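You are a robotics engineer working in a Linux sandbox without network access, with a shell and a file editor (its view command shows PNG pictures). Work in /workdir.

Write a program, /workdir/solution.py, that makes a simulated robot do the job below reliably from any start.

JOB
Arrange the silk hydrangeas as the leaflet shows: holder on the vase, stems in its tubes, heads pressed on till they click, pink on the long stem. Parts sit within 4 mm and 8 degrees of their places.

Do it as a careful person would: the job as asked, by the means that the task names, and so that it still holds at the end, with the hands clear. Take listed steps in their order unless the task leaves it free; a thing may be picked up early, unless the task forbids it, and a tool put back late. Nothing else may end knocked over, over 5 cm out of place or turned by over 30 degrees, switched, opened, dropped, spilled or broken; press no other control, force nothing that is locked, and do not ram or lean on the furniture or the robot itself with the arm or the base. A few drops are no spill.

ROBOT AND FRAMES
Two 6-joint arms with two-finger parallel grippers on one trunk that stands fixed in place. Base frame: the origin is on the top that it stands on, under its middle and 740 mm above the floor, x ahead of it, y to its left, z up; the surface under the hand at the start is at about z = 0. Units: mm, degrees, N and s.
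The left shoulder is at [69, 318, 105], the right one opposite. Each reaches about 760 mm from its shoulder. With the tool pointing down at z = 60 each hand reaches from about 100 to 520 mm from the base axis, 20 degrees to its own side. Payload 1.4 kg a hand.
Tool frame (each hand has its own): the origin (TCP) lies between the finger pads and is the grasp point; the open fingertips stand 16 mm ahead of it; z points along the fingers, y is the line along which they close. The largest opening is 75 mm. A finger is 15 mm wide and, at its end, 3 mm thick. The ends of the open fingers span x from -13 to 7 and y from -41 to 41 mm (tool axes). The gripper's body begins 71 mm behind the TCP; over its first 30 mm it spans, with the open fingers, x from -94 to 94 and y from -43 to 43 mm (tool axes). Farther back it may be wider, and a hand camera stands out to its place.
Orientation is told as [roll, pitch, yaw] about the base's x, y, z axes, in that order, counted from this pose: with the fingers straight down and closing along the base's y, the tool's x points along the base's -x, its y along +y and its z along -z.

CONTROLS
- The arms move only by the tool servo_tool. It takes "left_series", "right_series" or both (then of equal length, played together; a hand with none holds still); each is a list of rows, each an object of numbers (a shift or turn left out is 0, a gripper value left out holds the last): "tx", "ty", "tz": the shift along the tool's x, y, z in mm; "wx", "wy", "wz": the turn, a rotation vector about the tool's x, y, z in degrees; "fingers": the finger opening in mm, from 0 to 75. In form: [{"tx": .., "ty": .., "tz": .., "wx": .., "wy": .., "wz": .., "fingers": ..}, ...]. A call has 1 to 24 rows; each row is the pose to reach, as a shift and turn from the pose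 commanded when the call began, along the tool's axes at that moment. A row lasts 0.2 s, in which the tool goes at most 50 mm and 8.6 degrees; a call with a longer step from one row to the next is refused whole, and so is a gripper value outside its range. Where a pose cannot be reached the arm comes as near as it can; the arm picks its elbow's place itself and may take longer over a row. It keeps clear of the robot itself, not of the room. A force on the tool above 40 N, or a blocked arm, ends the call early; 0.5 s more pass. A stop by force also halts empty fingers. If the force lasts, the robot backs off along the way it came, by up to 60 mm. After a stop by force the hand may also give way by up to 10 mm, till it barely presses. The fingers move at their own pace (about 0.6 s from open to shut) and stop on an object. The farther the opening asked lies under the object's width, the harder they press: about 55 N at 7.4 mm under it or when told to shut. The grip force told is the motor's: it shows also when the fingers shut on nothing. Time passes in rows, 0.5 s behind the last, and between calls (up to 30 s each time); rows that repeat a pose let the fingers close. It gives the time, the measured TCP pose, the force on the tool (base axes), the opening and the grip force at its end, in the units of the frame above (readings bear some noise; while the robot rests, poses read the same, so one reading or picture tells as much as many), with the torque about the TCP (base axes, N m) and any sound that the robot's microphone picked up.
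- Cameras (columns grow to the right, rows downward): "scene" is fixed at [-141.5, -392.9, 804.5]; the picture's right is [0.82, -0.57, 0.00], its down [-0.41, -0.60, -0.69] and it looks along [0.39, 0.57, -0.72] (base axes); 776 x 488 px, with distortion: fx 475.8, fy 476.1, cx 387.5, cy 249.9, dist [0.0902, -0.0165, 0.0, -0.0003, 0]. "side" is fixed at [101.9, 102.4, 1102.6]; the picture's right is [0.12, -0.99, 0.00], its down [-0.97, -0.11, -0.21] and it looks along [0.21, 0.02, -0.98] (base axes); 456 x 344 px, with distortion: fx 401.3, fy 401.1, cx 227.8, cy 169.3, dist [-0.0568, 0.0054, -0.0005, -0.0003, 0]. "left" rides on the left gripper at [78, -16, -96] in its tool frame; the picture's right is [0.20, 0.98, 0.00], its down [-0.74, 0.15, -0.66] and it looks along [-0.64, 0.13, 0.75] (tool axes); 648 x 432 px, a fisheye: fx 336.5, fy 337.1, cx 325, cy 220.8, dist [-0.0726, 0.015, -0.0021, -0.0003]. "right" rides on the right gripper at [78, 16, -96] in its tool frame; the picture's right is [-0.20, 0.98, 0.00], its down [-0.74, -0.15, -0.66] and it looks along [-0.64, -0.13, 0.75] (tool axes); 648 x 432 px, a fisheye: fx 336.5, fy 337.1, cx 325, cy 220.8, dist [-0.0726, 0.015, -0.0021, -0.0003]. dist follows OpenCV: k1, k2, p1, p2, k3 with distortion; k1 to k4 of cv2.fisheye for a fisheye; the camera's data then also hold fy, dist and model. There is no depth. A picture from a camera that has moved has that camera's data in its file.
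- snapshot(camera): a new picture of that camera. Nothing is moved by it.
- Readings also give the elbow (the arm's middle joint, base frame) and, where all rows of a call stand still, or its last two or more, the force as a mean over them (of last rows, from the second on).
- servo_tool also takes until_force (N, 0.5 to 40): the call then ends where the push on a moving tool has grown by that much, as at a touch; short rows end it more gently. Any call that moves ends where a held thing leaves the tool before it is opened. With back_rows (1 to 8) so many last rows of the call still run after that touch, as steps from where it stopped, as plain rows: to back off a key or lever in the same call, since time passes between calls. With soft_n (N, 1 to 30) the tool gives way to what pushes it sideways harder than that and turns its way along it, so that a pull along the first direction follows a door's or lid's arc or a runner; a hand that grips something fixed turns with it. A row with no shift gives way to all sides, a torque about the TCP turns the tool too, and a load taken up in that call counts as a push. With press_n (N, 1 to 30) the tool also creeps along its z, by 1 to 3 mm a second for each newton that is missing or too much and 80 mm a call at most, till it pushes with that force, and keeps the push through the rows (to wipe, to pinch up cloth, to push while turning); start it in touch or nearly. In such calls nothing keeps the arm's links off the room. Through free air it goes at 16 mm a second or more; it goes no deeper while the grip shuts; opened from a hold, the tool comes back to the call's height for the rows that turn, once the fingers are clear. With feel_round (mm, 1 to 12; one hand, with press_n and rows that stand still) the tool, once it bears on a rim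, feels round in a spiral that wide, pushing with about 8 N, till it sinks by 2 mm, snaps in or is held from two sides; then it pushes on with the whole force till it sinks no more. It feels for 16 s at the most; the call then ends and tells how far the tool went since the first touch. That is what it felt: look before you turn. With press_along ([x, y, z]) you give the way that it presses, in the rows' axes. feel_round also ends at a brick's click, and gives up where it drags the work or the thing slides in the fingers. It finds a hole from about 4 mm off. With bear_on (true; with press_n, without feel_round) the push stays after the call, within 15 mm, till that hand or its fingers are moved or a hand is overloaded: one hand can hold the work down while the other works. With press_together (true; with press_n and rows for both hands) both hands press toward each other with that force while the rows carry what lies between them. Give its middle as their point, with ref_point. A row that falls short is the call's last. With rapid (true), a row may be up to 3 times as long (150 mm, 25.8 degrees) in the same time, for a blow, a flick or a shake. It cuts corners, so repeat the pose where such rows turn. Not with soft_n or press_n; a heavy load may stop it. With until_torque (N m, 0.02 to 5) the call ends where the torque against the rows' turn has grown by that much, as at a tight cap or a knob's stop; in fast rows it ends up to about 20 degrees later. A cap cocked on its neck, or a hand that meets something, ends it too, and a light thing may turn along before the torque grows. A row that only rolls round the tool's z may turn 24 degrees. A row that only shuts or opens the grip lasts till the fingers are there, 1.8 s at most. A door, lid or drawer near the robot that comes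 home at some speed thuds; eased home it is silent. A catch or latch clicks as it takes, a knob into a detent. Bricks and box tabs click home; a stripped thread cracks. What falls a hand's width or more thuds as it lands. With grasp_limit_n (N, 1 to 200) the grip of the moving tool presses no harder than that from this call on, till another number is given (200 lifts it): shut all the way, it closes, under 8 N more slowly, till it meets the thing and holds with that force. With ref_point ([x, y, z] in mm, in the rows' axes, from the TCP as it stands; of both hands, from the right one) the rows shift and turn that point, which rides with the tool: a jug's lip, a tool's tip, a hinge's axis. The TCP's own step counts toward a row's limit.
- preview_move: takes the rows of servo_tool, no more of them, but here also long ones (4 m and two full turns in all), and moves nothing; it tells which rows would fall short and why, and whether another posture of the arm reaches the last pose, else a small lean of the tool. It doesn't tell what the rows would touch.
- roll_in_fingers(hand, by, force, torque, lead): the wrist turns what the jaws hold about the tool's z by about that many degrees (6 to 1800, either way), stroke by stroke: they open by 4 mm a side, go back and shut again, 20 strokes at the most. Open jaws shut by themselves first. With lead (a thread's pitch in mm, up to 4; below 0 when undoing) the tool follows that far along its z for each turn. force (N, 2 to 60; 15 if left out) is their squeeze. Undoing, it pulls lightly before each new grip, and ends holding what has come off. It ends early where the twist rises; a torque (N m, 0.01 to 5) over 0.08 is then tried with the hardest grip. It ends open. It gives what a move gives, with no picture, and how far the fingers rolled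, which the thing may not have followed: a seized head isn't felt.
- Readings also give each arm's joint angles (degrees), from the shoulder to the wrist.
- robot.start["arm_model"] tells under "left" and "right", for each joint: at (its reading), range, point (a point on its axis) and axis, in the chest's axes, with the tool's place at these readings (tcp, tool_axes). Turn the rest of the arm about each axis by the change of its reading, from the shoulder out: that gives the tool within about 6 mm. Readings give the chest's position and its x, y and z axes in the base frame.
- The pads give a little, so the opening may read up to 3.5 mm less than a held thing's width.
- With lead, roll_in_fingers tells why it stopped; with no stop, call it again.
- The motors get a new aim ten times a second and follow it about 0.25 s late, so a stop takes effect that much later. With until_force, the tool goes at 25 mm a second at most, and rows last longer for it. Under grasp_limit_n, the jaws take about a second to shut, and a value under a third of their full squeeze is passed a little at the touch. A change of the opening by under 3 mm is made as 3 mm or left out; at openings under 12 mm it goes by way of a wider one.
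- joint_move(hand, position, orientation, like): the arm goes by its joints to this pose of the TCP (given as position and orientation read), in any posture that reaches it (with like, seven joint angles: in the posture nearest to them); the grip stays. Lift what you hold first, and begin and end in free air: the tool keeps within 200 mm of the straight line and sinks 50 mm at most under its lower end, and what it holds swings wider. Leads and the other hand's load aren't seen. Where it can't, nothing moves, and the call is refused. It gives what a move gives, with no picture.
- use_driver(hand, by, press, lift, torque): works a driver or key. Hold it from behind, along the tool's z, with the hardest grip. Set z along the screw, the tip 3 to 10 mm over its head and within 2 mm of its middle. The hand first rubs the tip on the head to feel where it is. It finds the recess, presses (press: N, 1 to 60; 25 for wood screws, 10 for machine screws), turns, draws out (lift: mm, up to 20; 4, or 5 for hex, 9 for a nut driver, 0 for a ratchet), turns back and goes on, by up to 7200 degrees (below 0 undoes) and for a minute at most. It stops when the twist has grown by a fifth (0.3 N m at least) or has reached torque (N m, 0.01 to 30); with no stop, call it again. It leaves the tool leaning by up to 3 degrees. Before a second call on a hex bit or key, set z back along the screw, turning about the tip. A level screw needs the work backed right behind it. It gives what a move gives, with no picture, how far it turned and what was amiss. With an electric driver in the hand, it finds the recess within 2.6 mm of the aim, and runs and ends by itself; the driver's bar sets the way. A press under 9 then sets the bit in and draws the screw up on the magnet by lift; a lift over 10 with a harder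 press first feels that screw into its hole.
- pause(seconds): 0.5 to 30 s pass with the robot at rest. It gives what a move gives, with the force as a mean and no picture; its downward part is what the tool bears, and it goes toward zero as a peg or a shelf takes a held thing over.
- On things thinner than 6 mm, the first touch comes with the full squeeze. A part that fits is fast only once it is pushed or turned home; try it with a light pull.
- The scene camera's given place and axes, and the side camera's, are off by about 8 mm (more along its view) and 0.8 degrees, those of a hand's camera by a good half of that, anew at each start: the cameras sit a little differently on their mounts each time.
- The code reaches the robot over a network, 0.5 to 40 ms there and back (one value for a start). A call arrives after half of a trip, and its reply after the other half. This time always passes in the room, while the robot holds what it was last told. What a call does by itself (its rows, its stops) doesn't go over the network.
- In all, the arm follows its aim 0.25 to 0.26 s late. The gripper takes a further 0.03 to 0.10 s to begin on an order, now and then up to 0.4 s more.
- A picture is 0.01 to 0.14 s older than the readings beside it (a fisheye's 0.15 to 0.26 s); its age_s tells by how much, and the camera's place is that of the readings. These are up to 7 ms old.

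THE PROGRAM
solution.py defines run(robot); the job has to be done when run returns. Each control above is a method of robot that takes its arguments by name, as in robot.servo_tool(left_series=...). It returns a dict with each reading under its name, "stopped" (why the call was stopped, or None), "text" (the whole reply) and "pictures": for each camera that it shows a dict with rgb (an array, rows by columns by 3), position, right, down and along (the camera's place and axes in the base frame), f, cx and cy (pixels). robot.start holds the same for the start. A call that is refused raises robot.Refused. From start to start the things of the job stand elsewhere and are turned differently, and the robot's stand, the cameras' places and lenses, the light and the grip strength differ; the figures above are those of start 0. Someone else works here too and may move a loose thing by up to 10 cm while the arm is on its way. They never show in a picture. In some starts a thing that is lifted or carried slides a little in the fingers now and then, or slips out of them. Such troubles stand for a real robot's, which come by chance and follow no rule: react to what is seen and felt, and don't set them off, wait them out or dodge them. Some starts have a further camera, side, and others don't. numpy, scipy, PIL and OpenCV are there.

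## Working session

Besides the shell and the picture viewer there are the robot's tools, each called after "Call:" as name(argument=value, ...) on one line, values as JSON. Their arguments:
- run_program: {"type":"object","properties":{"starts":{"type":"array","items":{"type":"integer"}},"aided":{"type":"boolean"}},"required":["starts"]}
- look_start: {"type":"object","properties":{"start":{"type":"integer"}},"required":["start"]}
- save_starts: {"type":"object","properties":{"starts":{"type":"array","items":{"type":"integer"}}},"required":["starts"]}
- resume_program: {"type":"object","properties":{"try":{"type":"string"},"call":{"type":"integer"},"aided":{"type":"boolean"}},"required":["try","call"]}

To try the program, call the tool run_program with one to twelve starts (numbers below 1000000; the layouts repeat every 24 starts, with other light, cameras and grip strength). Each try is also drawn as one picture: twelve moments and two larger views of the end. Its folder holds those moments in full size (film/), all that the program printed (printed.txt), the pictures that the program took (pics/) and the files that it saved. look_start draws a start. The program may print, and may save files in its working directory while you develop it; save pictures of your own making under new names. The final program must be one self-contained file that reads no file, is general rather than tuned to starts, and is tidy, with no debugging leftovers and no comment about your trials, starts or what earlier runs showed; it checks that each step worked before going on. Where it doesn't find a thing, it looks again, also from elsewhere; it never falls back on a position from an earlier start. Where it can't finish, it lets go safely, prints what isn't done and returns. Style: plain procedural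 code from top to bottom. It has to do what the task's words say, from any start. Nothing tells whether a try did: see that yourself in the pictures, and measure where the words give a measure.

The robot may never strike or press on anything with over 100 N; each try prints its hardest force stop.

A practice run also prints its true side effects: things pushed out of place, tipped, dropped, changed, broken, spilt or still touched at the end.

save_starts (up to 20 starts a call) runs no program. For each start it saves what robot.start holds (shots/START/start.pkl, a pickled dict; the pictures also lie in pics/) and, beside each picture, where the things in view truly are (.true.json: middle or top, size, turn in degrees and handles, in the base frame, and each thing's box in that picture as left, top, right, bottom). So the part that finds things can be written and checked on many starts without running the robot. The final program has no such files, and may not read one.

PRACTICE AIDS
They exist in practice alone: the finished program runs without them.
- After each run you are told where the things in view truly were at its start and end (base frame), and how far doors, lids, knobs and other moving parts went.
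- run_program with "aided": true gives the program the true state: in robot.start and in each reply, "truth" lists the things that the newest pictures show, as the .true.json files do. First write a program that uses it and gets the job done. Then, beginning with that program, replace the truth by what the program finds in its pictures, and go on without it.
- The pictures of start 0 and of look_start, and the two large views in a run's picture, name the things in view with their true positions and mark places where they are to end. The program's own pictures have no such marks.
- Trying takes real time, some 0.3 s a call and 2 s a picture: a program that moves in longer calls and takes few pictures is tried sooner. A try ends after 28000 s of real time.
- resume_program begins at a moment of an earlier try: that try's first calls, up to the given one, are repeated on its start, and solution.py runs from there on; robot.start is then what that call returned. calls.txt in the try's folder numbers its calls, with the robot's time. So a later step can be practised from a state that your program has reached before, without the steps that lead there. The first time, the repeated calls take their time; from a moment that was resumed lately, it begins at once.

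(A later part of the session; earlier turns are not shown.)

```bash
cd /workdir && cat src/50_path.py src/60_survey.py src/65_look.py
```

```text
# ---------------------------------------------------------------- free ways

FLOOR = 10.0  # just over the boards that the parts come on
REST, PARK = np.array([(0.0, -5, 100, 60, 0, 0), (25, -30, 80, 80, 0, 0)])


def surroundings(arm, skip=(), parked=False):
    """A set of balls for each thing that the arm has to keep off, but for the table and the leaflet.

    The other arm counts where it is and where it is about to go, or else as parked.
    """
    idle = other(arm)
    partner = arm_balls(idle, mirrored(idle, PARK) if parked else true_joints(idle), idle.width)
    things = [partner + [0, 0, 0, world.gap], idle.claim, MAST_BALLS + [0, 0, 0, 10], world.sockets]
    return things + [balls_of(part) for part in known_parts()
                     if part is not arm.held and not any(part is s for s in skip)]


def floor():
    """The height that the hands keep above; it is greater while a part's place is unknown."""
    return FLOOR if sum(part.pose is not None or part.clicked for part in world.parts) == 8 else 112.0


def leaflet_gaps(balls):
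    """The leaflet counts as a wedge behind its sloping face."""
    across, _, off = np.moveaxis(carry(inv(world.leaflet.pose), balls[..., :3]), -1, 0)
    outside = np.stack([off, abs(across) - world.leaflet.half_width, balls[..., 2] - world.leaflet.top], -1)
    return norm(np.maximum(outside, 0), axis=-1) + np.minimum(outside.max(-1), 0) - balls[..., 3]


def behind_leaflet(points, eyes):
    """Whether the leaflet's face stands between points and eyes."""
    across, _, normal, middle = world.leaflet.pose[:3].T
    near, far = (dot(end - middle, normal)[..., None] for end in (eyes, points))
    cut = eyes + (points - eyes) * near / (near - far + 1e-9)
    within = (abs(dot(cut - middle, across)) < world.leaflet.half_width) & (cut[..., 2] < world.leaflet.top)
    return within & (near * far < 0)[..., 0]


def clearances(arm, q, width, around, lowest, load=None):
    """At each posture, the free distances from the floor, the leaflet and the arm's own trunk, and from each thing
    around for the trunk, the rest of the arm and the load. Fingertips may come 10 mm nearer to the floor."""
    balls = arm_balls(arm, q, width)
    limbs, trunk = balls[..., :-TRUNK_COUNT, :], balls[..., -TRUNK_COUNT:, :]
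    held = carry_balls(tool_at(arm, q), np.zeros((0, 4)) if load is None else load)
    moving = np.concatenate([limbs, held], -2)
    hand = np.concatenate([limbs[..., :-len(WRIST_BALLS) - len(FORE_BALLS), :], held], -2)
    height = moving[..., 2] - moving[..., 3] - lowest
    height[..., :10] += 10
    free = [height, leaflet_gaps(moving), gaps(hand, trunk) - 8]
    for thing in around:
        free += [gaps(trunk, thing) + 30, gaps(limbs, thing), gaps(held, thing)]
    return np.stack([each.min(-1, initial=999) for each in free], -1)


def load_of(arm):
    return None if arm.held is None else carry_balls(arm.held.pose, arm.held.kind.balls)


def find_way(arm, goal, margin=22.0):
    """Corners of a high, free way in joint space; near its ends it may keep as little room as they have."""
    start, around, load = true_joints(arm), surroundings(arm), load_of(arm)
    weights, offset = np.array([7, 7, 6, 4, 3.5, 2.5]), arm.calibration[0]
    ends = clearances(arm, np.array([start, goal]), arm.width, around, floor(), load) - 2
    if ends[1].min() < -8:
        return None
    heights, best, found = tool_at(arm, np.array([start, goal]))[:, 2, 3] - 12, None, 0
    for attempt in range(900):
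        shares = np.sort(dice.uniform(0, 1, min(attempt, 1 + attempt % 2)))[:, None]
        reach = min(0.15 + attempt / 150, 1) * np.array([20, 25, 25, 35, 25, 30])
        vias = start + shares * (goal - start) + reach * (dice.normal(size=(len(shares), 6)) - [0, .6, 0, .3, 0, 0])
        corners = np.vstack([start, np.clip(vias, LOWEST + 4 + offset, HIGHEST - 4 + offset), goal])
        along = np.r_[0, np.cumsum(norm(np.diff(corners, axis=0) * weights, axis=1) + 1e-6)]
        if best is not None and along[-1] > best[0]:
            found += 0.1
        else:
            for spacing in (90, 12):
                marks = np.linspace(0, along[-1], int(along[-1] / spacing) + 3)
                way = np.stack([np.interp(marks, along, column) for column in corners.T], 1)
                gone = np.c_[marks, along[-1] - marks]
                if (leeway(arm, way).min() < min(leeway(arm, way[[0, -1]]).min(), 3) - 1
                        or np.any(tool_at(arm, way)[:, 2, 3] < (heights + 0.25 * gone).min(1).clip(0, 140))
                        or np.any(clearances(arm, way, arm.width, around, floor(), load)
                                  < (ends + 0.08 * gone[..., None]).min(1).clip(None, margin))):
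                    break
            else:
                best, found = (along[-1], corners[1:]), found + (1 if attempt else 9)
        if found >= 3:
            break


def go(arm, goal, settle=4):
    """Moves to true joint angles if there is a way. Returns whether there was."""
    for _ in range(3):
        way = None if np.isnan(goal).any() else find_way(arm, goal)
        if way is None:
            break
        if sweep(arm, way, 32.0 if arm.held is None else 24.0, settle):
            return True
        keep_apart()
    return False


def travel(arm, goal, settle=4):
    if not go(arm, goal, settle):
        raise Setback(f"the {arm.name} arm has no free way")


def mirrored(arm, q):
    return q * [arm.side, 1, 1, 1, arm.side, arm.side]


def park(arm):
    if abs(true_joints(arm) - mirrored(arm, PARK)).max() > 4:
        travel(arm, mirrored(arm, PARK), settle=0)
    if arm.adrift:
        reset_command(arm)


def make_room(arm, postures):
    """Keeps the other arm off some postures of this one. Returns whether it could stay where it is."""
    idle, claim = other(arm), arm_balls(arm, postures, arm.width + 20).reshape(-1, 4)
    stays = gaps(arm_balls(idle, true_joints(idle), idle.width), claim).min() > 10 + world.gap
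    if not stays:
        park(idle)
    arm.claim = claim
    return stays


# ---------------------------------------------------------------- fine moves

JOINT_SETS = np.arange(1, 64)[:, None] >> np.arange(6) & 1
FIRMEST = 27  # newtons


def errors_and_slopes(arm, grip, goal):
    """How far a frame that rides with the tool is off its goal, and how each joint changes that."""
    errors = to_step(inv(goal) @ tool_at(arm, true_joints(arm) + 0.01 * np.eye(7, 6, -1)) @ grip)
    return errors[0], (errors[1:] - errors[0]) / 0.01


def nudge(arm, grip, goal, weights):
    """One step against friction. As each joint lands a little off, only those that are worth it move."""
    errors, slopes = (weights * x for x in errors_and_slopes(arm, grip, goal))
    options = JOINT_SETS[:, :, None] * slopes
    moves = -np.linalg.solve(options @ options.swapaxes(1, 2) + 0.08 * np.eye(6), options @ errors[:, None])[..., 0]
    left = errors + moves @ slopes
    move = moves[np.argmin(dot(left, left) + JOINT_SETS @ (0.12 ** 2 * dot(slopes, slopes)))]
    way, start, q = np.sign(move), arm.q, true_joints(arm) + move
    slot = (way > 0).astype(int), np.arange(6)
    lag = arm.droop + np.where(way == 0, 0.7 * (arm.sent - start - arm.droop), arm.lag[slot])
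    motors = np.where(way == 0, start, q - misreading(arm.calibration, q, way))
    shares = np.linspace(0, 1, 2 + int(abs(move).max()))[:, None]
    send(arm, np.clip(np.vstack([start + shares * (motors - start), motors]) + lag, LOWEST, HIGHEST))
    short = abs(way) * (motors - arm.q)
    arm.lag[slot] = np.clip(arm.lag[slot] + 0.2 * short.clip(-0.3, 0.3), LAG[slot] - 0.4, LAG[slot] + 0.4)
    arm.droop = np.clip(arm.droop + 0.7 * (short - short.clip(-0.25, 0.25)), -1.5, 1.5)


def creep(arm, grip, goal, pace=10.0, within=1.2):
    """Brings a frame that rides with the tool straight to its goal, minding the way across its z the most.

    Returns how far it has stayed off.
    """
    start = tool_of(arm) @ grip
    whole, weights = to_step(inv(start) @ goal), np.array([1, 1, 0.45, 0.5, 0.5, 0.35])
    count = int(max(norm(whole[:3]), 2 * norm(whole[3:])) / pace) + 1
    for k in range(1, count + 1):
        stage = start @ from_step(whole * k / count)
        for _ in range(5):
            nudge(arm, grip, stage, weights)
            off = to_step(inv(stage) @ tool_of(arm) @ grip)
            if norm(off * weights) < (within if k == count else within + 0.2 * pace):
                break
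        else:
            if norm(off[:3]) > 3:
                break
    return to_step(inv(goal) @ tool_of(arm) @ grip)


def press(arm, point, direction):
    """Gives ever firmer pushes at a point of the tool, until one is heard to click.

    The joints give unequally, so each is led by its share of the load, and what strays aside is taken back.
    """
    line = frame(carry(tool_of(arm), point[None])[0], direction, heading(0))
    grip, base, lead = inv(tool_of(arm)) @ line, arm.q, lead_for(arm.q, point, direction)
    slopes, resting = errors_and_slopes(arm, grip, line)[1], 0
    make_room(arm, true_joints(arm) + np.outer([0, 0.5, 1], FIRMEST * lead))
    for force in range(3, FIRMEST + 1, 3):
        before, resting = resting, min(force, 9)
        loads = np.r_[before:force:1.5, force, force, force:resting:-3, resting]
        send(arm, np.clip(base + loads[:, None] * lead, LOWEST, HIGHEST))
        off = to_step(inv(line) @ tool_of(arm) @ grip)
        if arm.held.clicked or norm(off[:2]) > 8 or off[2] > 9 + 0.5 * force:
            break
        base = base - np.linalg.solve(slopes.T, off * [0.5, 0.5, 0, 0.3, 0.3, 0.3])
    send(arm, np.linspace(arm.sent, arm.q, 6)[1:])


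# ---------------------------------------------------------------- the first look round

ROUND = np.array([  # postures of the left arm that cover its side of the table and work every joint
    (30, 25, 65, 65, -25, -100), (65, 0, 110, 65, 45, -105), (45, -30, 115, 80, 10, 35), (70, -5, 90, 80, 0, 80),
    (55, 20, 65, 80, 5, 85), (35, 30, 55, 50, 15, 70), (50, -5, 120, 15, 35, 85), (-20, -5, 120, 20, 40, 100),
    (-35, -30, 95, 80, 5, 70), (-60, -20, 125, 75, -40, 75), (-60, -15, 135, 0, -30, 55), (-40, 25, 55, 80, 5, -50),
    (-20, 15, 55, 80, -20, -30), (-45, 0, 115, 20, -45, -85), (-60, -25, 100, 70, -10, -85),
    (-50, -20, 130, 30, 20, -95), REST])


def set_up(robot):
    """Until the table has been seen, the hands stay high and well short of where a leaflet may stand."""
    world.robot, world.arms = robot, [new_arm("left"), new_arm("right")]
    world.parts, world.sockets, world.gap = [], np.zeros((0, 4)), GAP
    world.leaflet = Record(pose=frame([435, 0, 0], heading(180, 34), [0, -1, 0]), half_width=999, top=300)
    take_readings(robot.start)


def look_round():
    for arm in world.arms:
        sweep(arm, [np.r_[arm.q[0], REST[1:]]])
        hold(arm, 1, fingers=0)
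        travel(arm, REST)
        reset_command(arm)
    views = []
    for arm in world.arms:
        views += [snapshot(arm) for posture in ROUND if go(arm, mirrored(arm, posture))]
        arm.sample = views[-1]
    return views


# ---------------------------------------------------------------- taking a closer look

def viewpoints(arm, points, axes, eyes, nearest):
    """Postures and their costs, best first, from which a hand with shut fingers sees the points well:
    from near, across the axes (columns), and from another side than the given eyes do."""
    count, middle = 3000, points.mean(0)
    ways = heading(dice.uniform(0, 360, count), dice.uniform(0, 75, count))
    ranges = nearest * dice.uniform(1, 1.7, count) ** 2
    cameras = (frame(middle + ways * ranges[:, None], -ways, dice.normal(size=(count, 3)))
               @ spin("x", dice.uniform(-22, 0, count)) @ spin("y", dice.uniform(-25, 25, count)))
    q = joints_for(arm, cameras @ inv(arm.mount @ from_step(arm.calibration[3])))
    pixels = project(arm.sample, carry(arm.sample.camera @ inv(cameras), points))
    good = (leeway(arm, q) > 5) & pick(cv2.erode(np.uint8(arm.sample.clear), np.ones((41, 41))), pixels).all(1)
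    q, ways, ranges, cameras = q[good], ways[good], ranges[good], cameras[good]
    known = 0.1 * np.eye(3) + sum((np.eye(3) - np.outer(unit(eye - middle), unit(eye - middle)))
                                  * (200 / norm(eye - middle)) ** 2 for eye in eyes)
    blur = inv(known + (np.eye(3) - ways[:, :, None] * ways[:, None]) * (200 / ranges[:, None, None]) ** 2)
    costs = np.sqrt(np.trace(blur, axis1=1, axis2=2)) + ranges / 200 + 2 * ((ways @ axes.reshape(3, -1)) ** 4).sum(1)
    costs += abs(q - true_joints(arm)).max(1) / 250
    around = surroundings(arm)
    best = np.argsort(costs)[:300]
    eyes, screens = cameras[best, :3, 3], broadened(np.vstack(around)) * [1, 1, 1, 1.15]
    costs[best] += 3 * np.mean([hidden(eyes, point, [], screens) | behind_leaflet(point, eyes) for point in points], 0)
    best = best[clearances(arm, q[best], 0, around, floor()).min(1) > 24]
    return sorted(((costs[k], arm, q[k]) for k in best), key=lambda option: option[0])


def shut_fingers(arm):
    """Shuts an empty hand, but not while a part may lie between its fingers."""
    if arm.width > 2:
        if gaps(arm_balls(arm, true_joints(arm), 0), np.vstack(surroundings(arm)[3:])).min() < 2:
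            park(arm)
        hold(arm, 1, fingers=0)


def look(arms, points, axes=np.zeros(3), views=(), nearest=140):
    """Takes a picture of the points that adds the most to the given ones, with one of the arms."""
    eyes = [view.camera[:3, 3] for view in views]
    for farther in (1, 1.2, 1.4):
        options = [option for arm in arms for option in viewpoints(arm, points, axes, eyes, nearest * farther)[:3]]
        for _, arm, q in sorted(options, key=lambda option: option[0]):
            shut_fingers(arm)
            if go(arm, q):
                return snapshot(arm)
        for arm in arms:
            park(arm)
    raise Setback("no hand gets a clear view")


def free_arms():
    return [arm for arm in world.arms if arm.held is None]


def look_at(part):
    """New pictures of a part from two sides, across its axis; from three of a head that may be turned any way."""
    kind, pose, views = part.kind, pose_of(part), []
    points, tumbled = carry(pose, kind.sights), is_head(kind) and not upright(part)
    for _ in range(2 + tumbled):
        views.append(look(free_arms(), points, pose[:3, 2] * (0.3 if kind is VASE or tumbled else 1), views, 160))
    return views


def lose(part):
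    """Notes that a part is no longer where it was thought to be."""
    part.place = core_of(part)
    if part.arm is not None:
        part.arm.held = None
    part.pose = part.arm = None


def locate(part):
    """Looks at a loose part. If it is not where it was, looks round there, and then all over the table."""
    views = [] if part.pose is None else look_at(part)
    if views and confirm(part, views):
        return
    if views:
        lose(part)
    cells = MAP[::10, ::10].reshape(-1, 3)
    cells = dice.permutation(cells[on_table(cells, 60) & (cells[:, 0] < 560)])
    distances, seen = 0 if part.place is None else norm(cells - part.place * [1, 1, 0], axis=1), np.zeros(len(cells))
    for attempt in range(10):
        spot = cells[np.argmin(seen + distances / 250)]
        seen += norm(cells - spot, axis=1) < 140
        try:
            for _ in range(2):
                views.append(look(free_arms(), spot + ring(6, 80, 20, 0)[:, :3], views=views[-1:], nearest=250))
            if search(part, views[-8:], part.place if attempt < 3 else None) > 0.25 and confirm(part, look_at(part)):
                return
        except Setback as setback:
            print(f"Looking elsewhere: {setback}.")
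        part.pose, views = None, views[-8:]
    raise Setback(f"the {part.kind.name} is not to be seen")


def locate_vase():
    """Once the holder is on the vase, the two and all that is in them can only have been moved as one."""
    vase, holder = world.parts[:2]
    if not holder.done:
        return locate(vase)
    if confirm(holder, look_at(holder), 8):
        return
    posy = [(part, inv(vase.pose) @ part.pose) for part in known_parts() if part.done or part is vase]
    whole = Record(balls=np.vstack([carry_balls(pose, part.kind.balls) for part, pose in posy]), core=VASE.core,
                   colours=np.concatenate([part.kind.colours for part, _ in posy]), colour=PURPLE, bulk=VASE.bulk,
                   freedom=(1, 1, 0, 0, 0, 1))
    views, place = [], vase.pose
    for _ in range(3):
        views.append(look(free_arms(), carry(place, ring(6, 110, 0, 0)[:, :3]), views=views, nearest=280))
    for part, _ in posy:
        part.pose = None
    guesses = place @ from_step(dice.uniform(-1, 1, (600, 6)) * [110, 110, 0, 0, 0, 40])
    found, score = best_pose(whole, guesses, evidence(vase, views), 12)
    for part, pose in posy:
        part.pose = (found if score > 0.2 else place) @ pose


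def find_parts():
    """Looks round, calibrates the arms, and finds the leaflet, the table and what the pictures show of the parts."""
    survey = look_round()
    find_leaflet(calibrate(survey), survey)
    map_table(survey)
    find_sockets(survey)
    for kind in (VASE, HOLDER, PINK_HEAD, WHITE_HEAD, WHITE_HEAD, SHORT_STEM, SHORT_STEM, SHORT_STEM):
        part = Record(kind=kind, pose=None, place=None, arm=None, tried=[], offers=0, clicked=False, done=False)
        world.parts.append(part)
        if search(part, survey) < 0.28:
            part.pose = None
        elif kind is VASE:
            measure([part], showing(part.pose[:3, 3], survey), 3)
            level(part, survey)


def length_of(stem):
    """How well a stem's pictures agree with its being the long one."""
    locate(stem)
    top = carry_balls(stem.pose, np.array([(0, 0, z, 3) for z in range(106, 130, 5)]))
    views = [look(free_arms(), top[:, :3], stem.pose[:3, 2], stem.views)] + stem.views
    return agreement(LONG_STEM, top, LONG_STEM.colours[:5], evidence(stem, views), 1.5)
```

```bash
cd /workdir && cat src/70_plan.py src/80_handle.py src/90_run.py
```

```text
# ---------------------------------------------------------------- choosing how to hold a part

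STAND_OFF, APPROACH = 60.0, 22.0  # of the hand from a part, and of a part from the mouth of its place


def grips(kind, pose, count):
    """Random poses of a kind in the tool's axes, and what speaks against each."""
    roll, lean, twist, aside = dice.uniform(0, 360, count), dice.uniform(-100, 100, count), 0, np.ones(count)
    if kind.bloom:
        held, depth, twist = shift(z=kind.bloom), np.zeros(count), dice.uniform(-70, 70, count)
        costs = (twist / 60) ** 2
    elif kind is HOLDER:
        held, depth, costs = dice.choice(TUBES, count) @ shift(z=-9), dice.uniform(2, 8, count), 0
    else:
        along, depth = dice.uniform(58, min(kind.length - 20, 100), count), dice.uniform(3, 10, count)
        held, aside, costs = shift(z=along), dice.uniform(-3, 4, count), (along - 60) / 40
        costs += 1.5 * (lean > -55) * (lean < 25) * (kind.length - along < 50)  # the collar lies between the pads
        level = np.degrees(np.arctan2(pose[2, 1], pose[2, 0])) + 180 * (roll > 180) + dice.normal(0, 5, count)
        roll = np.where(dice.random(count) < 0.3, level, roll)
    tools = held @ spin("z", roll) @ spin("y", 180 + lean) @ spin("z", twist) @ shift(aside)
    tips = carry_balls(pose @ tools, hand_balls(world.arms[0], kind.opening)[:10])
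    sunk = ground_under(kind, pose) - (tips[..., 2] - tips[..., 3]).min(1)
    depth = np.maximum(depth, (sunk - 0.5) / np.maximum(-(pose @ tools)[:, 2, 2], 0.2))
    costs += np.where(depth < 14, ((depth - 4) / 7) ** 2 + ((aside - 1) / 5) ** 2, np.inf)
    return inv(tools @ shift(z=-depth)), costs


def ground_under(kind, pose):
    """The height of what a part rests on, or of a board if it is higher up."""
    balls = carry_balls(pose, kind.balls)
    return np.minimum((balls[..., 2] - balls[..., 3]).min(-1), FLOOR + 5)


def seats(part, count):
    """Random poses in which the part sits in its place, and what speaks against each."""
    seat = part.support.pose @ part.seat
    if is_head(part.kind):
        tilts = dice.uniform(0, 5, count) * (dice.random(count) < 0.5)
        turns = spin("z", dice.uniform(0, 360, (2, count)))
        return seat @ turns[0] @ spin("y", tilts) @ turns[1], (tilts / 3) ** 2
    if part.kind is HOLDER:  # one tube leans away from the robot, as in the leaflet
        turns = dice.normal(size=count) * 20
        seat = frame(seat[:3, 3], seat[:3, 2], heading(0)) @ spin("z", 120 * dice.integers(3, size=count))
        return seat @ spin("z", turns), (turns / 12) ** 2
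    anyhow = dice.random(count) < 0.3  # the leaves point outward, or else the stem is turned afterwards
    turns = np.where(anyhow, dice.uniform(-180, 180, count), 0)
    return seat @ spin("z", turns), anyhow * (5 + abs(turns) / 60)


def resting_places(part, count, slack=0.0):
    """Random poses just above free spots of the table, from which the part has to tip by about slack to rest."""
    spots = np.c_[dice.uniform(170, 480, 3000), dice.uniform(-550, 550, 3000), np.full(3000, 30), np.zeros(3000)]
    spots = spots[on_table(spots[:, :3], 70) & (gaps(spots, np.vstack(surroundings(world.arms[0], [part])[2:])) > 65)]
    spots = dice.choice(spots[:, :3], count)
    turns, tilts = spin("z", dice.uniform(0, 360, (3, count))), slack * abs(dice.normal(size=count))
    resting = spin("y", 64) @ turns[2] if is_head(part.kind) else spin("y", part.kind.lean)
    poses = turns[0] @ spin("x", tilts) @ turns[1] @ resting
    balls = carry_balls(poses, part.kind.balls)
    spots[:, 2] = FLOOR + tilts / 4 - (balls[..., 2] - balls[..., 3]).min(1)
    spots[:, :2] -= carry(poses, part.kind.core[None, :3])[:, 0, :2]
    return lifted(poses, spots), norm(spots - core_of(part), axis=1) / 300 + tilts / 8


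def way_out(pose):
    """A part that stands, perhaps in or on another, goes along its axis; one that lies goes straight up."""
    return np.where(pose[..., 2:3, 2] > 0.85, pose[..., :3, 2], UP)


def stations(grip, pose, rise):
    """The tool's poses at a part, drawn back from it, and with the part raised."""
    tool = pose @ inv(grip)
    return np.stack([tool, tool @ shift(z=-STAND_OFF), lifted(tool, rise * way_out(pose))], -3)


def room_at(arm, part, pose, q):
    """The least free distance for taking or leaving a part at a pose, with the arm at its stations."""
    q, around = np.concatenate([q, (q[:, :1] + q[:, 1:2]) / 2], 1), surroundings(arm, [part], parked=True)
    return clearances(arm, q, part.kind.opening, around, ground_under(part.kind, pose)[:, None, None] + 6).min((1, 2))


def room_in_hand(arm, kind, grip):
    """The least free distance between a part and the open hand that comes to take it."""
    own = carry_balls(grip, kind.balls)
    room = np.min([gaps(hand_balls(arm, kind.opening) - [0, 0, back, 0], own).min(-1) for back in (0, 12, 25)], 0)
    fits = gaps(hand_balls(arm, kind.thickness + 9), own).min(-1) > -1
    return np.where(fits & (gaps(hand_balls(arm, 0) - [0, 0, STAND_OFF, 0], own).min(-1) > 6), room + 3, -1)


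def reach(arm, kind, grip, pose):
    """The joint angles at the stations, and their least distance from a limit."""
    q = joints_for(arm, stations(grip, pose, kind.depth + APPROACH))
    return q, leeway(arm, q).min(1)


def choose(part, pose, goals, goal_costs, strict=3.0):
    """The best arm, grip and goal for a part that lies at a pose, or that is held if the pose is None."""
    kind, count, best = part.kind, len(goals), None
    for arm in world.arms if pose is not None else [part.arm]:
        grip, costs, ends = np.broadcast_to(part.pose, goals.shape), goal_costs, [goals]
        if pose is not None:
            grip, costs = grips(kind, pose, count)
            for failed in (plan for plan in part.tried if plan.arm is arm):
                costs += 1.5 * np.exp(-(norm(to_step(inv(failed.grip) @ grip), axis=1) / 25) ** 2)
            usable = np.flatnonzero((reach(arm, kind, grip, pose)[1] > strict) & (costs < np.inf))
            if len(usable) == 0:
                continue
            picks = dice.choice(usable, count)
            grip, costs, ends = grip[picks], costs[picks] + goal_costs, [goals, np.broadcast_to(pose, goals.shape)]
        q, free = zip(*(reach(arm, kind, grip, end) for end in ends))
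        free = np.min(free, 0)
        if is_head(kind):  # a push leads the joints' commands on
            lead = lead_for(q[0][:, 0], grip[:, :3, 3], -goals[:, :3, 2])
            free, costs = np.minimum(free, leeway(arm, q[0][:, 0] + 18 * lead) + 3), costs + dot(lead, lead) / 2
        costs = costs + 8 / (free.clip(0) + 1) + 0.6 * (grip[:, 0, 3] < 0)
        order = np.argsort(np.where(free > strict, costs, np.inf))[:np.sum(free > strict)]
        order = order[(np.arange(len(order)) < 500) | (dice.random(len(order)) * len(order) < 2000)]
        neighbours = np.vstack(surroundings(arm, [part, part.support], parked=True))
        for batch in (order[k:k + 100] for k in range(0, len(order), 100)):
            if best is not None and costs[batch[0]] + 1.2 > best.cost:
                break
            rooms = [room_at(arm, part, end[batch], joints[batch]) for end, joints in zip(ends, q)]
            rooms.append(gaps(carry_balls(goals[batch], kind.balls), neighbours).min(1))
            rooms += [] if pose is None else [room_in_hand(arm, kind, grip[batch])]
            totals = costs[batch] + sum(np.where(room > 0.6 * strict, 6 / (1 + room.clip(0)), np.inf) for room in rooms)
            if totals.min() < (np.inf if best is None else best.cost):
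                k = batch[totals.argmin()]
                best = Record(arm=arm, grip=grip[k], goal=goals[k], cost=totals.min())
    return best


def stopover(part, dearest=np.inf):
    """A plan to lay the part down so that it can be taken from there to its place, or None."""
    best = None
    for attempt in range(12):
        plan = choose(part, part.pose if part.arm is None else None, *resting_places(part, 1500, attempt))
        onward = plan and choose(part, plan.goal, *seats(part, 8000))
        if onward and max(plan.cost, onward.cost) < dearest:
            best, dearest = plan, max(plan.cost, onward.cost)
        if best is not None and dearest < 4 + attempt:
            break
    return best


def plan_for(part):
    """How to take a loose part: straight to its place, unless that is cramped and a stopover is easier."""
    plan = choose(part, part.pose, *seats(part, 20000))
    if plan is None or plan.cost > 5:
        plan = stopover(part, np.inf if plan is None else plan.cost - 1) or plan
    if plan is None:
        raise Setback(f"no grip brings the {part.kind.name} to its place")
    return plan


# ---------------------------------------------------------------- taking a part and leaving it

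def draw_back(arm, opening):
    """Opens the fingers and takes them straight away from what lay between them."""
    part = arm.held
    if part is not None:
        part.pose, part.arm, arm.held = pose_of(part), None, None
    hold(arm, 2, fingers=opening)
    arm.droop = np.zeros(6)
    creep(arm, np.eye(4), tool_of(arm) @ shift(z=-STAND_OFF), 15, 3)


def shut_on(part, arm, tool):
    """Shuts the fingers at a pose; a little higher if they catch on the edge of a board."""
    kind = part.kind
    for rise in (0, 2, 4):
        if norm(creep(arm, np.eye(4), lifted(tool, rise * UP))[:3]) > 3.5:
            break
        hold(arm, 3, fingers=0, grasp_limit_n=kind.squeeze)
        if arm.width < 0.45 * kind.thickness:
            break
        if arm.width < 1.2 * kind.thickness + 2:
            return
        hold(arm, 2, fingers=kind.opening)
    raise Setback(f"the fingers missed the {kind.name}")


def take(part, plan):
    """Shuts the fingers on a part, after looking once more that it is still there."""
    arm, kind = plan.arm, part.kind
    part.tried.append(plan)
    park(other(arm))
    travel(arm, joints_for(arm, part.pose @ inv(plan.grip) @ shift(z=-STAND_OFF)))
    hold(arm, 2, fingers=kind.opening)
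    view = snapshot(arm)
    if coverage(part, evidence(part, [view])) < 0.4 or not confirm(part, part.views + [view], 1):
        raise Setback(f"the {kind.name} has moved")
    try:
        shut_on(part, arm, part.pose @ inv(plan.grip))
    except Setback:
        draw_back(arm, kind.opening)
        raise
    if upright(part):  # a head's peg stays behind
        world.sockets = np.vstack([world.sockets, (*part.pose[:2, 3], 22, 8)])
    part.pose, part.arm, arm.held, part.offers = inv(tool_of(arm)) @ part.pose, arm, part, 0


def slipped(part):
    return part.arm.width < 0.3 * part.kind.thickness


def see_in_hand(part):
    """Looks how a part lies in the fingers; with the other hand as well if it has slid."""
    views = [snapshot(part.arm)]
    if slipped(part) or not (confirm(part, views, 1.5) or confirm(part, views + look_at(part), 12)):
        raise Setback(f"the {part.kind.name} has slipped in the fingers")


def lift(part):
    """Raises a gripped part clear of what it rested on."""
    pose = pose_of(part)
    creep(part.arm, part.pose, lifted(pose, (part.kind.depth + APPROACH) * way_out(pose)), 6, 2)
    see_in_hand(part)


def lay_down(part, plan=None):
    """Lets go of a part just above the table; without a plan, in whichever pose comes nearest to resting."""
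    arm = part.arm
    plan = plan or choose(part, None, *resting_places(part, 20000, 50), 1.0)
    if plan is None:
        raise Setback(f"there is no spot to lay the {part.kind.name} down")
    park(other(arm))
    travel(arm, joints_for(arm, stations(part.pose, plan.goal, part.kind.depth + APPROACH)[2]))
    creep(arm, part.pose, plan.goal)
    draw_back(arm, part.kind.opening)
    part.tried = []


# ---------------------------------------------------------------- putting a part in its place

def sight(part, watching=False):
    """Measures a part together with its support, from two sides. A hand may be watching already."""
    entry = part.support.pose @ part.seat @ shift(z=part.kind.depth)
    points = carry(entry, np.outer([-20, 0, 15, 40], UP))
    views = [snapshot(other(part.arm))] if watching else []
    while len(views) < 2:
        views.append(look(free_arms(), points, entry[:3, 2], views))
    if part.arm is not None:
        views.append(snapshot(part.arm))
    for each in (part, part.support):
        if not any(confirm(each, views, reach) and each.fit > 0.35 for reach in (1.5 if watching else 4, 12)):
            raise Setback(f"the {each.kind.name} is not where it should be")
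    measure([part, part.support], views, 1.5)


def misfit(part):
    """How far a part is off its place: sideways, lengthways, in tilt and, for a stem, in turn."""
    pose = inv(part.support.pose @ part.seat) @ pose_of(part)
    turn = turn_of(pose) if is_stem(part.kind) else 0
    return np.array([norm(pose[:2, 3]), abs(pose[2, 3]), angle(pose[:3, 2], UP), abs(turn)])


def line_up(part, turn):
    """Brings a held part just over the mouth of its place. Returns the pose that it is to go on to."""
    arm, kind, watching = part.arm, part.kind, False
    for attempt in range(6):
        sight(part, watching)
        goal = part.support.pose @ part.seat @ turn
        if choose(part, None, goal[None], np.zeros(1), 0.5) is None:
            raise Setback(f"the {kind.name} lies badly in the fingers")
        watching = make_room(arm, joints_for(arm, stations(part.pose, goal, kind.depth + APPROACH)))
        off = to_step(inv(goal @ shift(z=kind.depth + 5)) @ pose_of(part))
        left = creep(arm, part.pose, goal @ shift(z=kind.depth + 5), 10, 0.8)
        if norm(off[:2]) < 2 and abs(off[2]) < 4 and norm(off[3:5]) < 3 + attempt and norm(left[:2]) < 1.5:
            return goal
    raise Setback(f"the {kind.name} does not line up")


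def press_on(head):
    """Pushes toward the middle of the vase's foot, so that the vase cannot tip."""
    sight(head)
    if np.any(misfit(head)[:2] > [3.5, 8.5]):
        raise Setback(f"the {head.kind.name} has missed the pin")
    foot = world.parts[0].pose[:3, 3] - VASE_HEIGHT * UP
    press(head.arm, head.pose[:3, 3], unit(foot - pose_of(head)[:3, 3]))
    if not head.clicked:
        raise Setback(f"the {head.kind.name} did not click")


def put_in(part, plan):
    """A head is pressed on. The others are let go just short of their place, and settle into it."""
    arm, kind = part.arm, part.kind
    q = joints_for(arm, stations(part.pose, plan.goal, kind.depth + APPROACH))
    park(other(arm))
    travel(arm, q[2])
    make_room(arm, q)
    above = tool_of(arm)
    try:
        goal = line_up(part, inv(part.support.pose @ part.seat) @ plan.goal)
        left = creep(arm, part.pose, goal @ shift(z=8 if is_stem(kind) else 4), 3, 0.9)
        if left[2] > 0.4 * kind.depth:
            raise Setback(f"the {kind.name} does not go in")
        if is_head(kind):
            press_on(part)
    except Setback:
        if not part.clicked:
            creep(arm, part.pose, pose_of(part) @ shift(z=(inv(pose_of(part)) @ above @ part.pose)[2, 3]), 6, 2)
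            raise
    draw_back(arm, kind.opening)
    part.tried = []


def twist(stem):
    """Turns a gripped stem in its tube until its leaves point outward."""
    try:
        see_in_hand(stem)
        pose = pose_of(stem)
        creep(stem.arm, stem.pose, pose @ spin("z", -turn_of(inv(stem.support.pose @ stem.seat) @ pose)), 5, 0.7)
    finally:
        draw_back(stem.arm, stem.kind.opening)


# ---------------------------------------------------------------- the job

def take_breath():
    """Lets both arms come to rest, and notes what is no longer in the fingers."""
    for arm in world.arms:
        arm.claim = np.zeros((0, 4))
        hold(arm)
        if arm.held is not None and slipped(arm.held):
            lose(arm.held)
        if arm.adrift:
            park(arm)


def in_place(part, limits=(20, 20, 180, 180)):
    return part.arm is None and part.pose is not None and np.all(misfit(part) <= limits)


def sits_right(part):
    """Whether a part that should be at its place is seen to be there."""
    if not in_place(part):
        return False
    sight(part)
    if is_stem(part.kind):  # its turn shows best from above
        view = look(free_arms(), carry(part.pose, LEAF_EDGE[::4]), 1.4 * part.pose[:3, :2], part.views)
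        part.pose = part.pose @ spin("z", leaf_turn(part.pose, part.pose, evidence(part, part.views + [view])))
    return in_place(part, part.kind.limits)


def deliver(part):
    """Brings a held part to its place. If this grip will not do, it is laid down to be taken with a better one."""
    part.offers += 1
    plan = choose(part, None, *seats(part, 3000), 2.0) if part.offers <= 4 else None
    if plan is None:
        lay_down(part, stopover(part))
    else:
        put_in(part, plan)


def work_at(part):
    """One go at bringing a part to its place, from wherever it is."""
    if part.arm is not None:
        deliver(part)
    elif is_stem(part.kind) and in_place(part, [*part.kind.limits[:3], 20]):
        take(part, plan_for(part))
        twist(part)
    else:
        take(part, plan_for(part))
        lift(part)
        deliver(part)


def install(part, support, seat):
    """Works at one part until it is seen to sit in its place, or until a head has clicked on."""
    part.support, part.seat, part.done, world.gap, upset = support, seat, False, GAP, False
    for _ in range(14):
        try:
            take_breath()
            if part.clicked:
                support.kind, part.pose, part.done = flower_kind(support.kind, part.kind), None, True
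                return
            if upset:
                locate_vase()
            if part.arm is None and (upset or not in_place(part)):
                locate(part)
            upset = False
            part.done = not is_head(part.kind) and sits_right(part)
            if part.done:
                return
            work_at(part)
        except Setback as setback:
            print(f"Trying again: {setback}.")
            upset = True
    raise Setback(f"the {part.kind.name} does not get into its place")


def insist(step, *arguments):
    """Has up to three goes at a step."""
    for _ in range(2):
        try:
            return step(*arguments)
        except Setback as setback:
            print(f"Trying again: {setback}.")
            take_breath()
    return step(*arguments)


def take_stock():
    """Finds all parts and tells the stems apart."""
    insist(find_parts)
    for part in world.parts:
        if part.pose is None or part.kind is WHITE_HEAD:  # other things are white too
            insist(locate, part)
    stems = world.parts[5:]
    stems[np.argmax([insist(length_of, stem) for stem in stems])].kind = LONG_STEM


def arrange():
    vase, holder, *heads = world.parts[:5]
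    stems = sorted(world.parts[5:], key=lambda stem: -stem.kind.length)
    insist(locate_vase)
    install(holder, vase, np.eye(4))
    tubes = TUBES[np.argsort(-(holder.pose @ TUBES)[:, 0, 3])]
    for stem, tube in list(zip(stems, tubes)) * 2:  # a later stem may have brushed an earlier one
        install(stem, holder, tube @ shift(z=-TUBE_DEPTH))
    for head, stem in zip(heads, stems):
        install(head, stem, shift(z=stem.kind.length - PIN))
        install(stem, holder, stem.seat)
    for stem in stems[:2]:
        install(stem, holder, stem.seat)


def clear_hands():
    """Lays down what is still held and draws both arms back."""
    for arm in world.arms * 2:
        try:
            take_breath()
            if arm.held is not None:
                lay_down(arm.held)
            park(arm)
        except Setback as setback:
            print(f"While clearing the hands: {setback}.")


def run(robot):
    set_up(robot)
    try:
        take_stock()
        arrange()
    except Setback as setback:
        print(f"Giving up: {setback}.")
    clear_hands()
    left = [part.kind.name for part in world.parts[1:] if not part.done] if world.parts else ["all parts"]
    print("Not in place: " + ", ".join(left) + "." if left else "The posy is finished.")
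```

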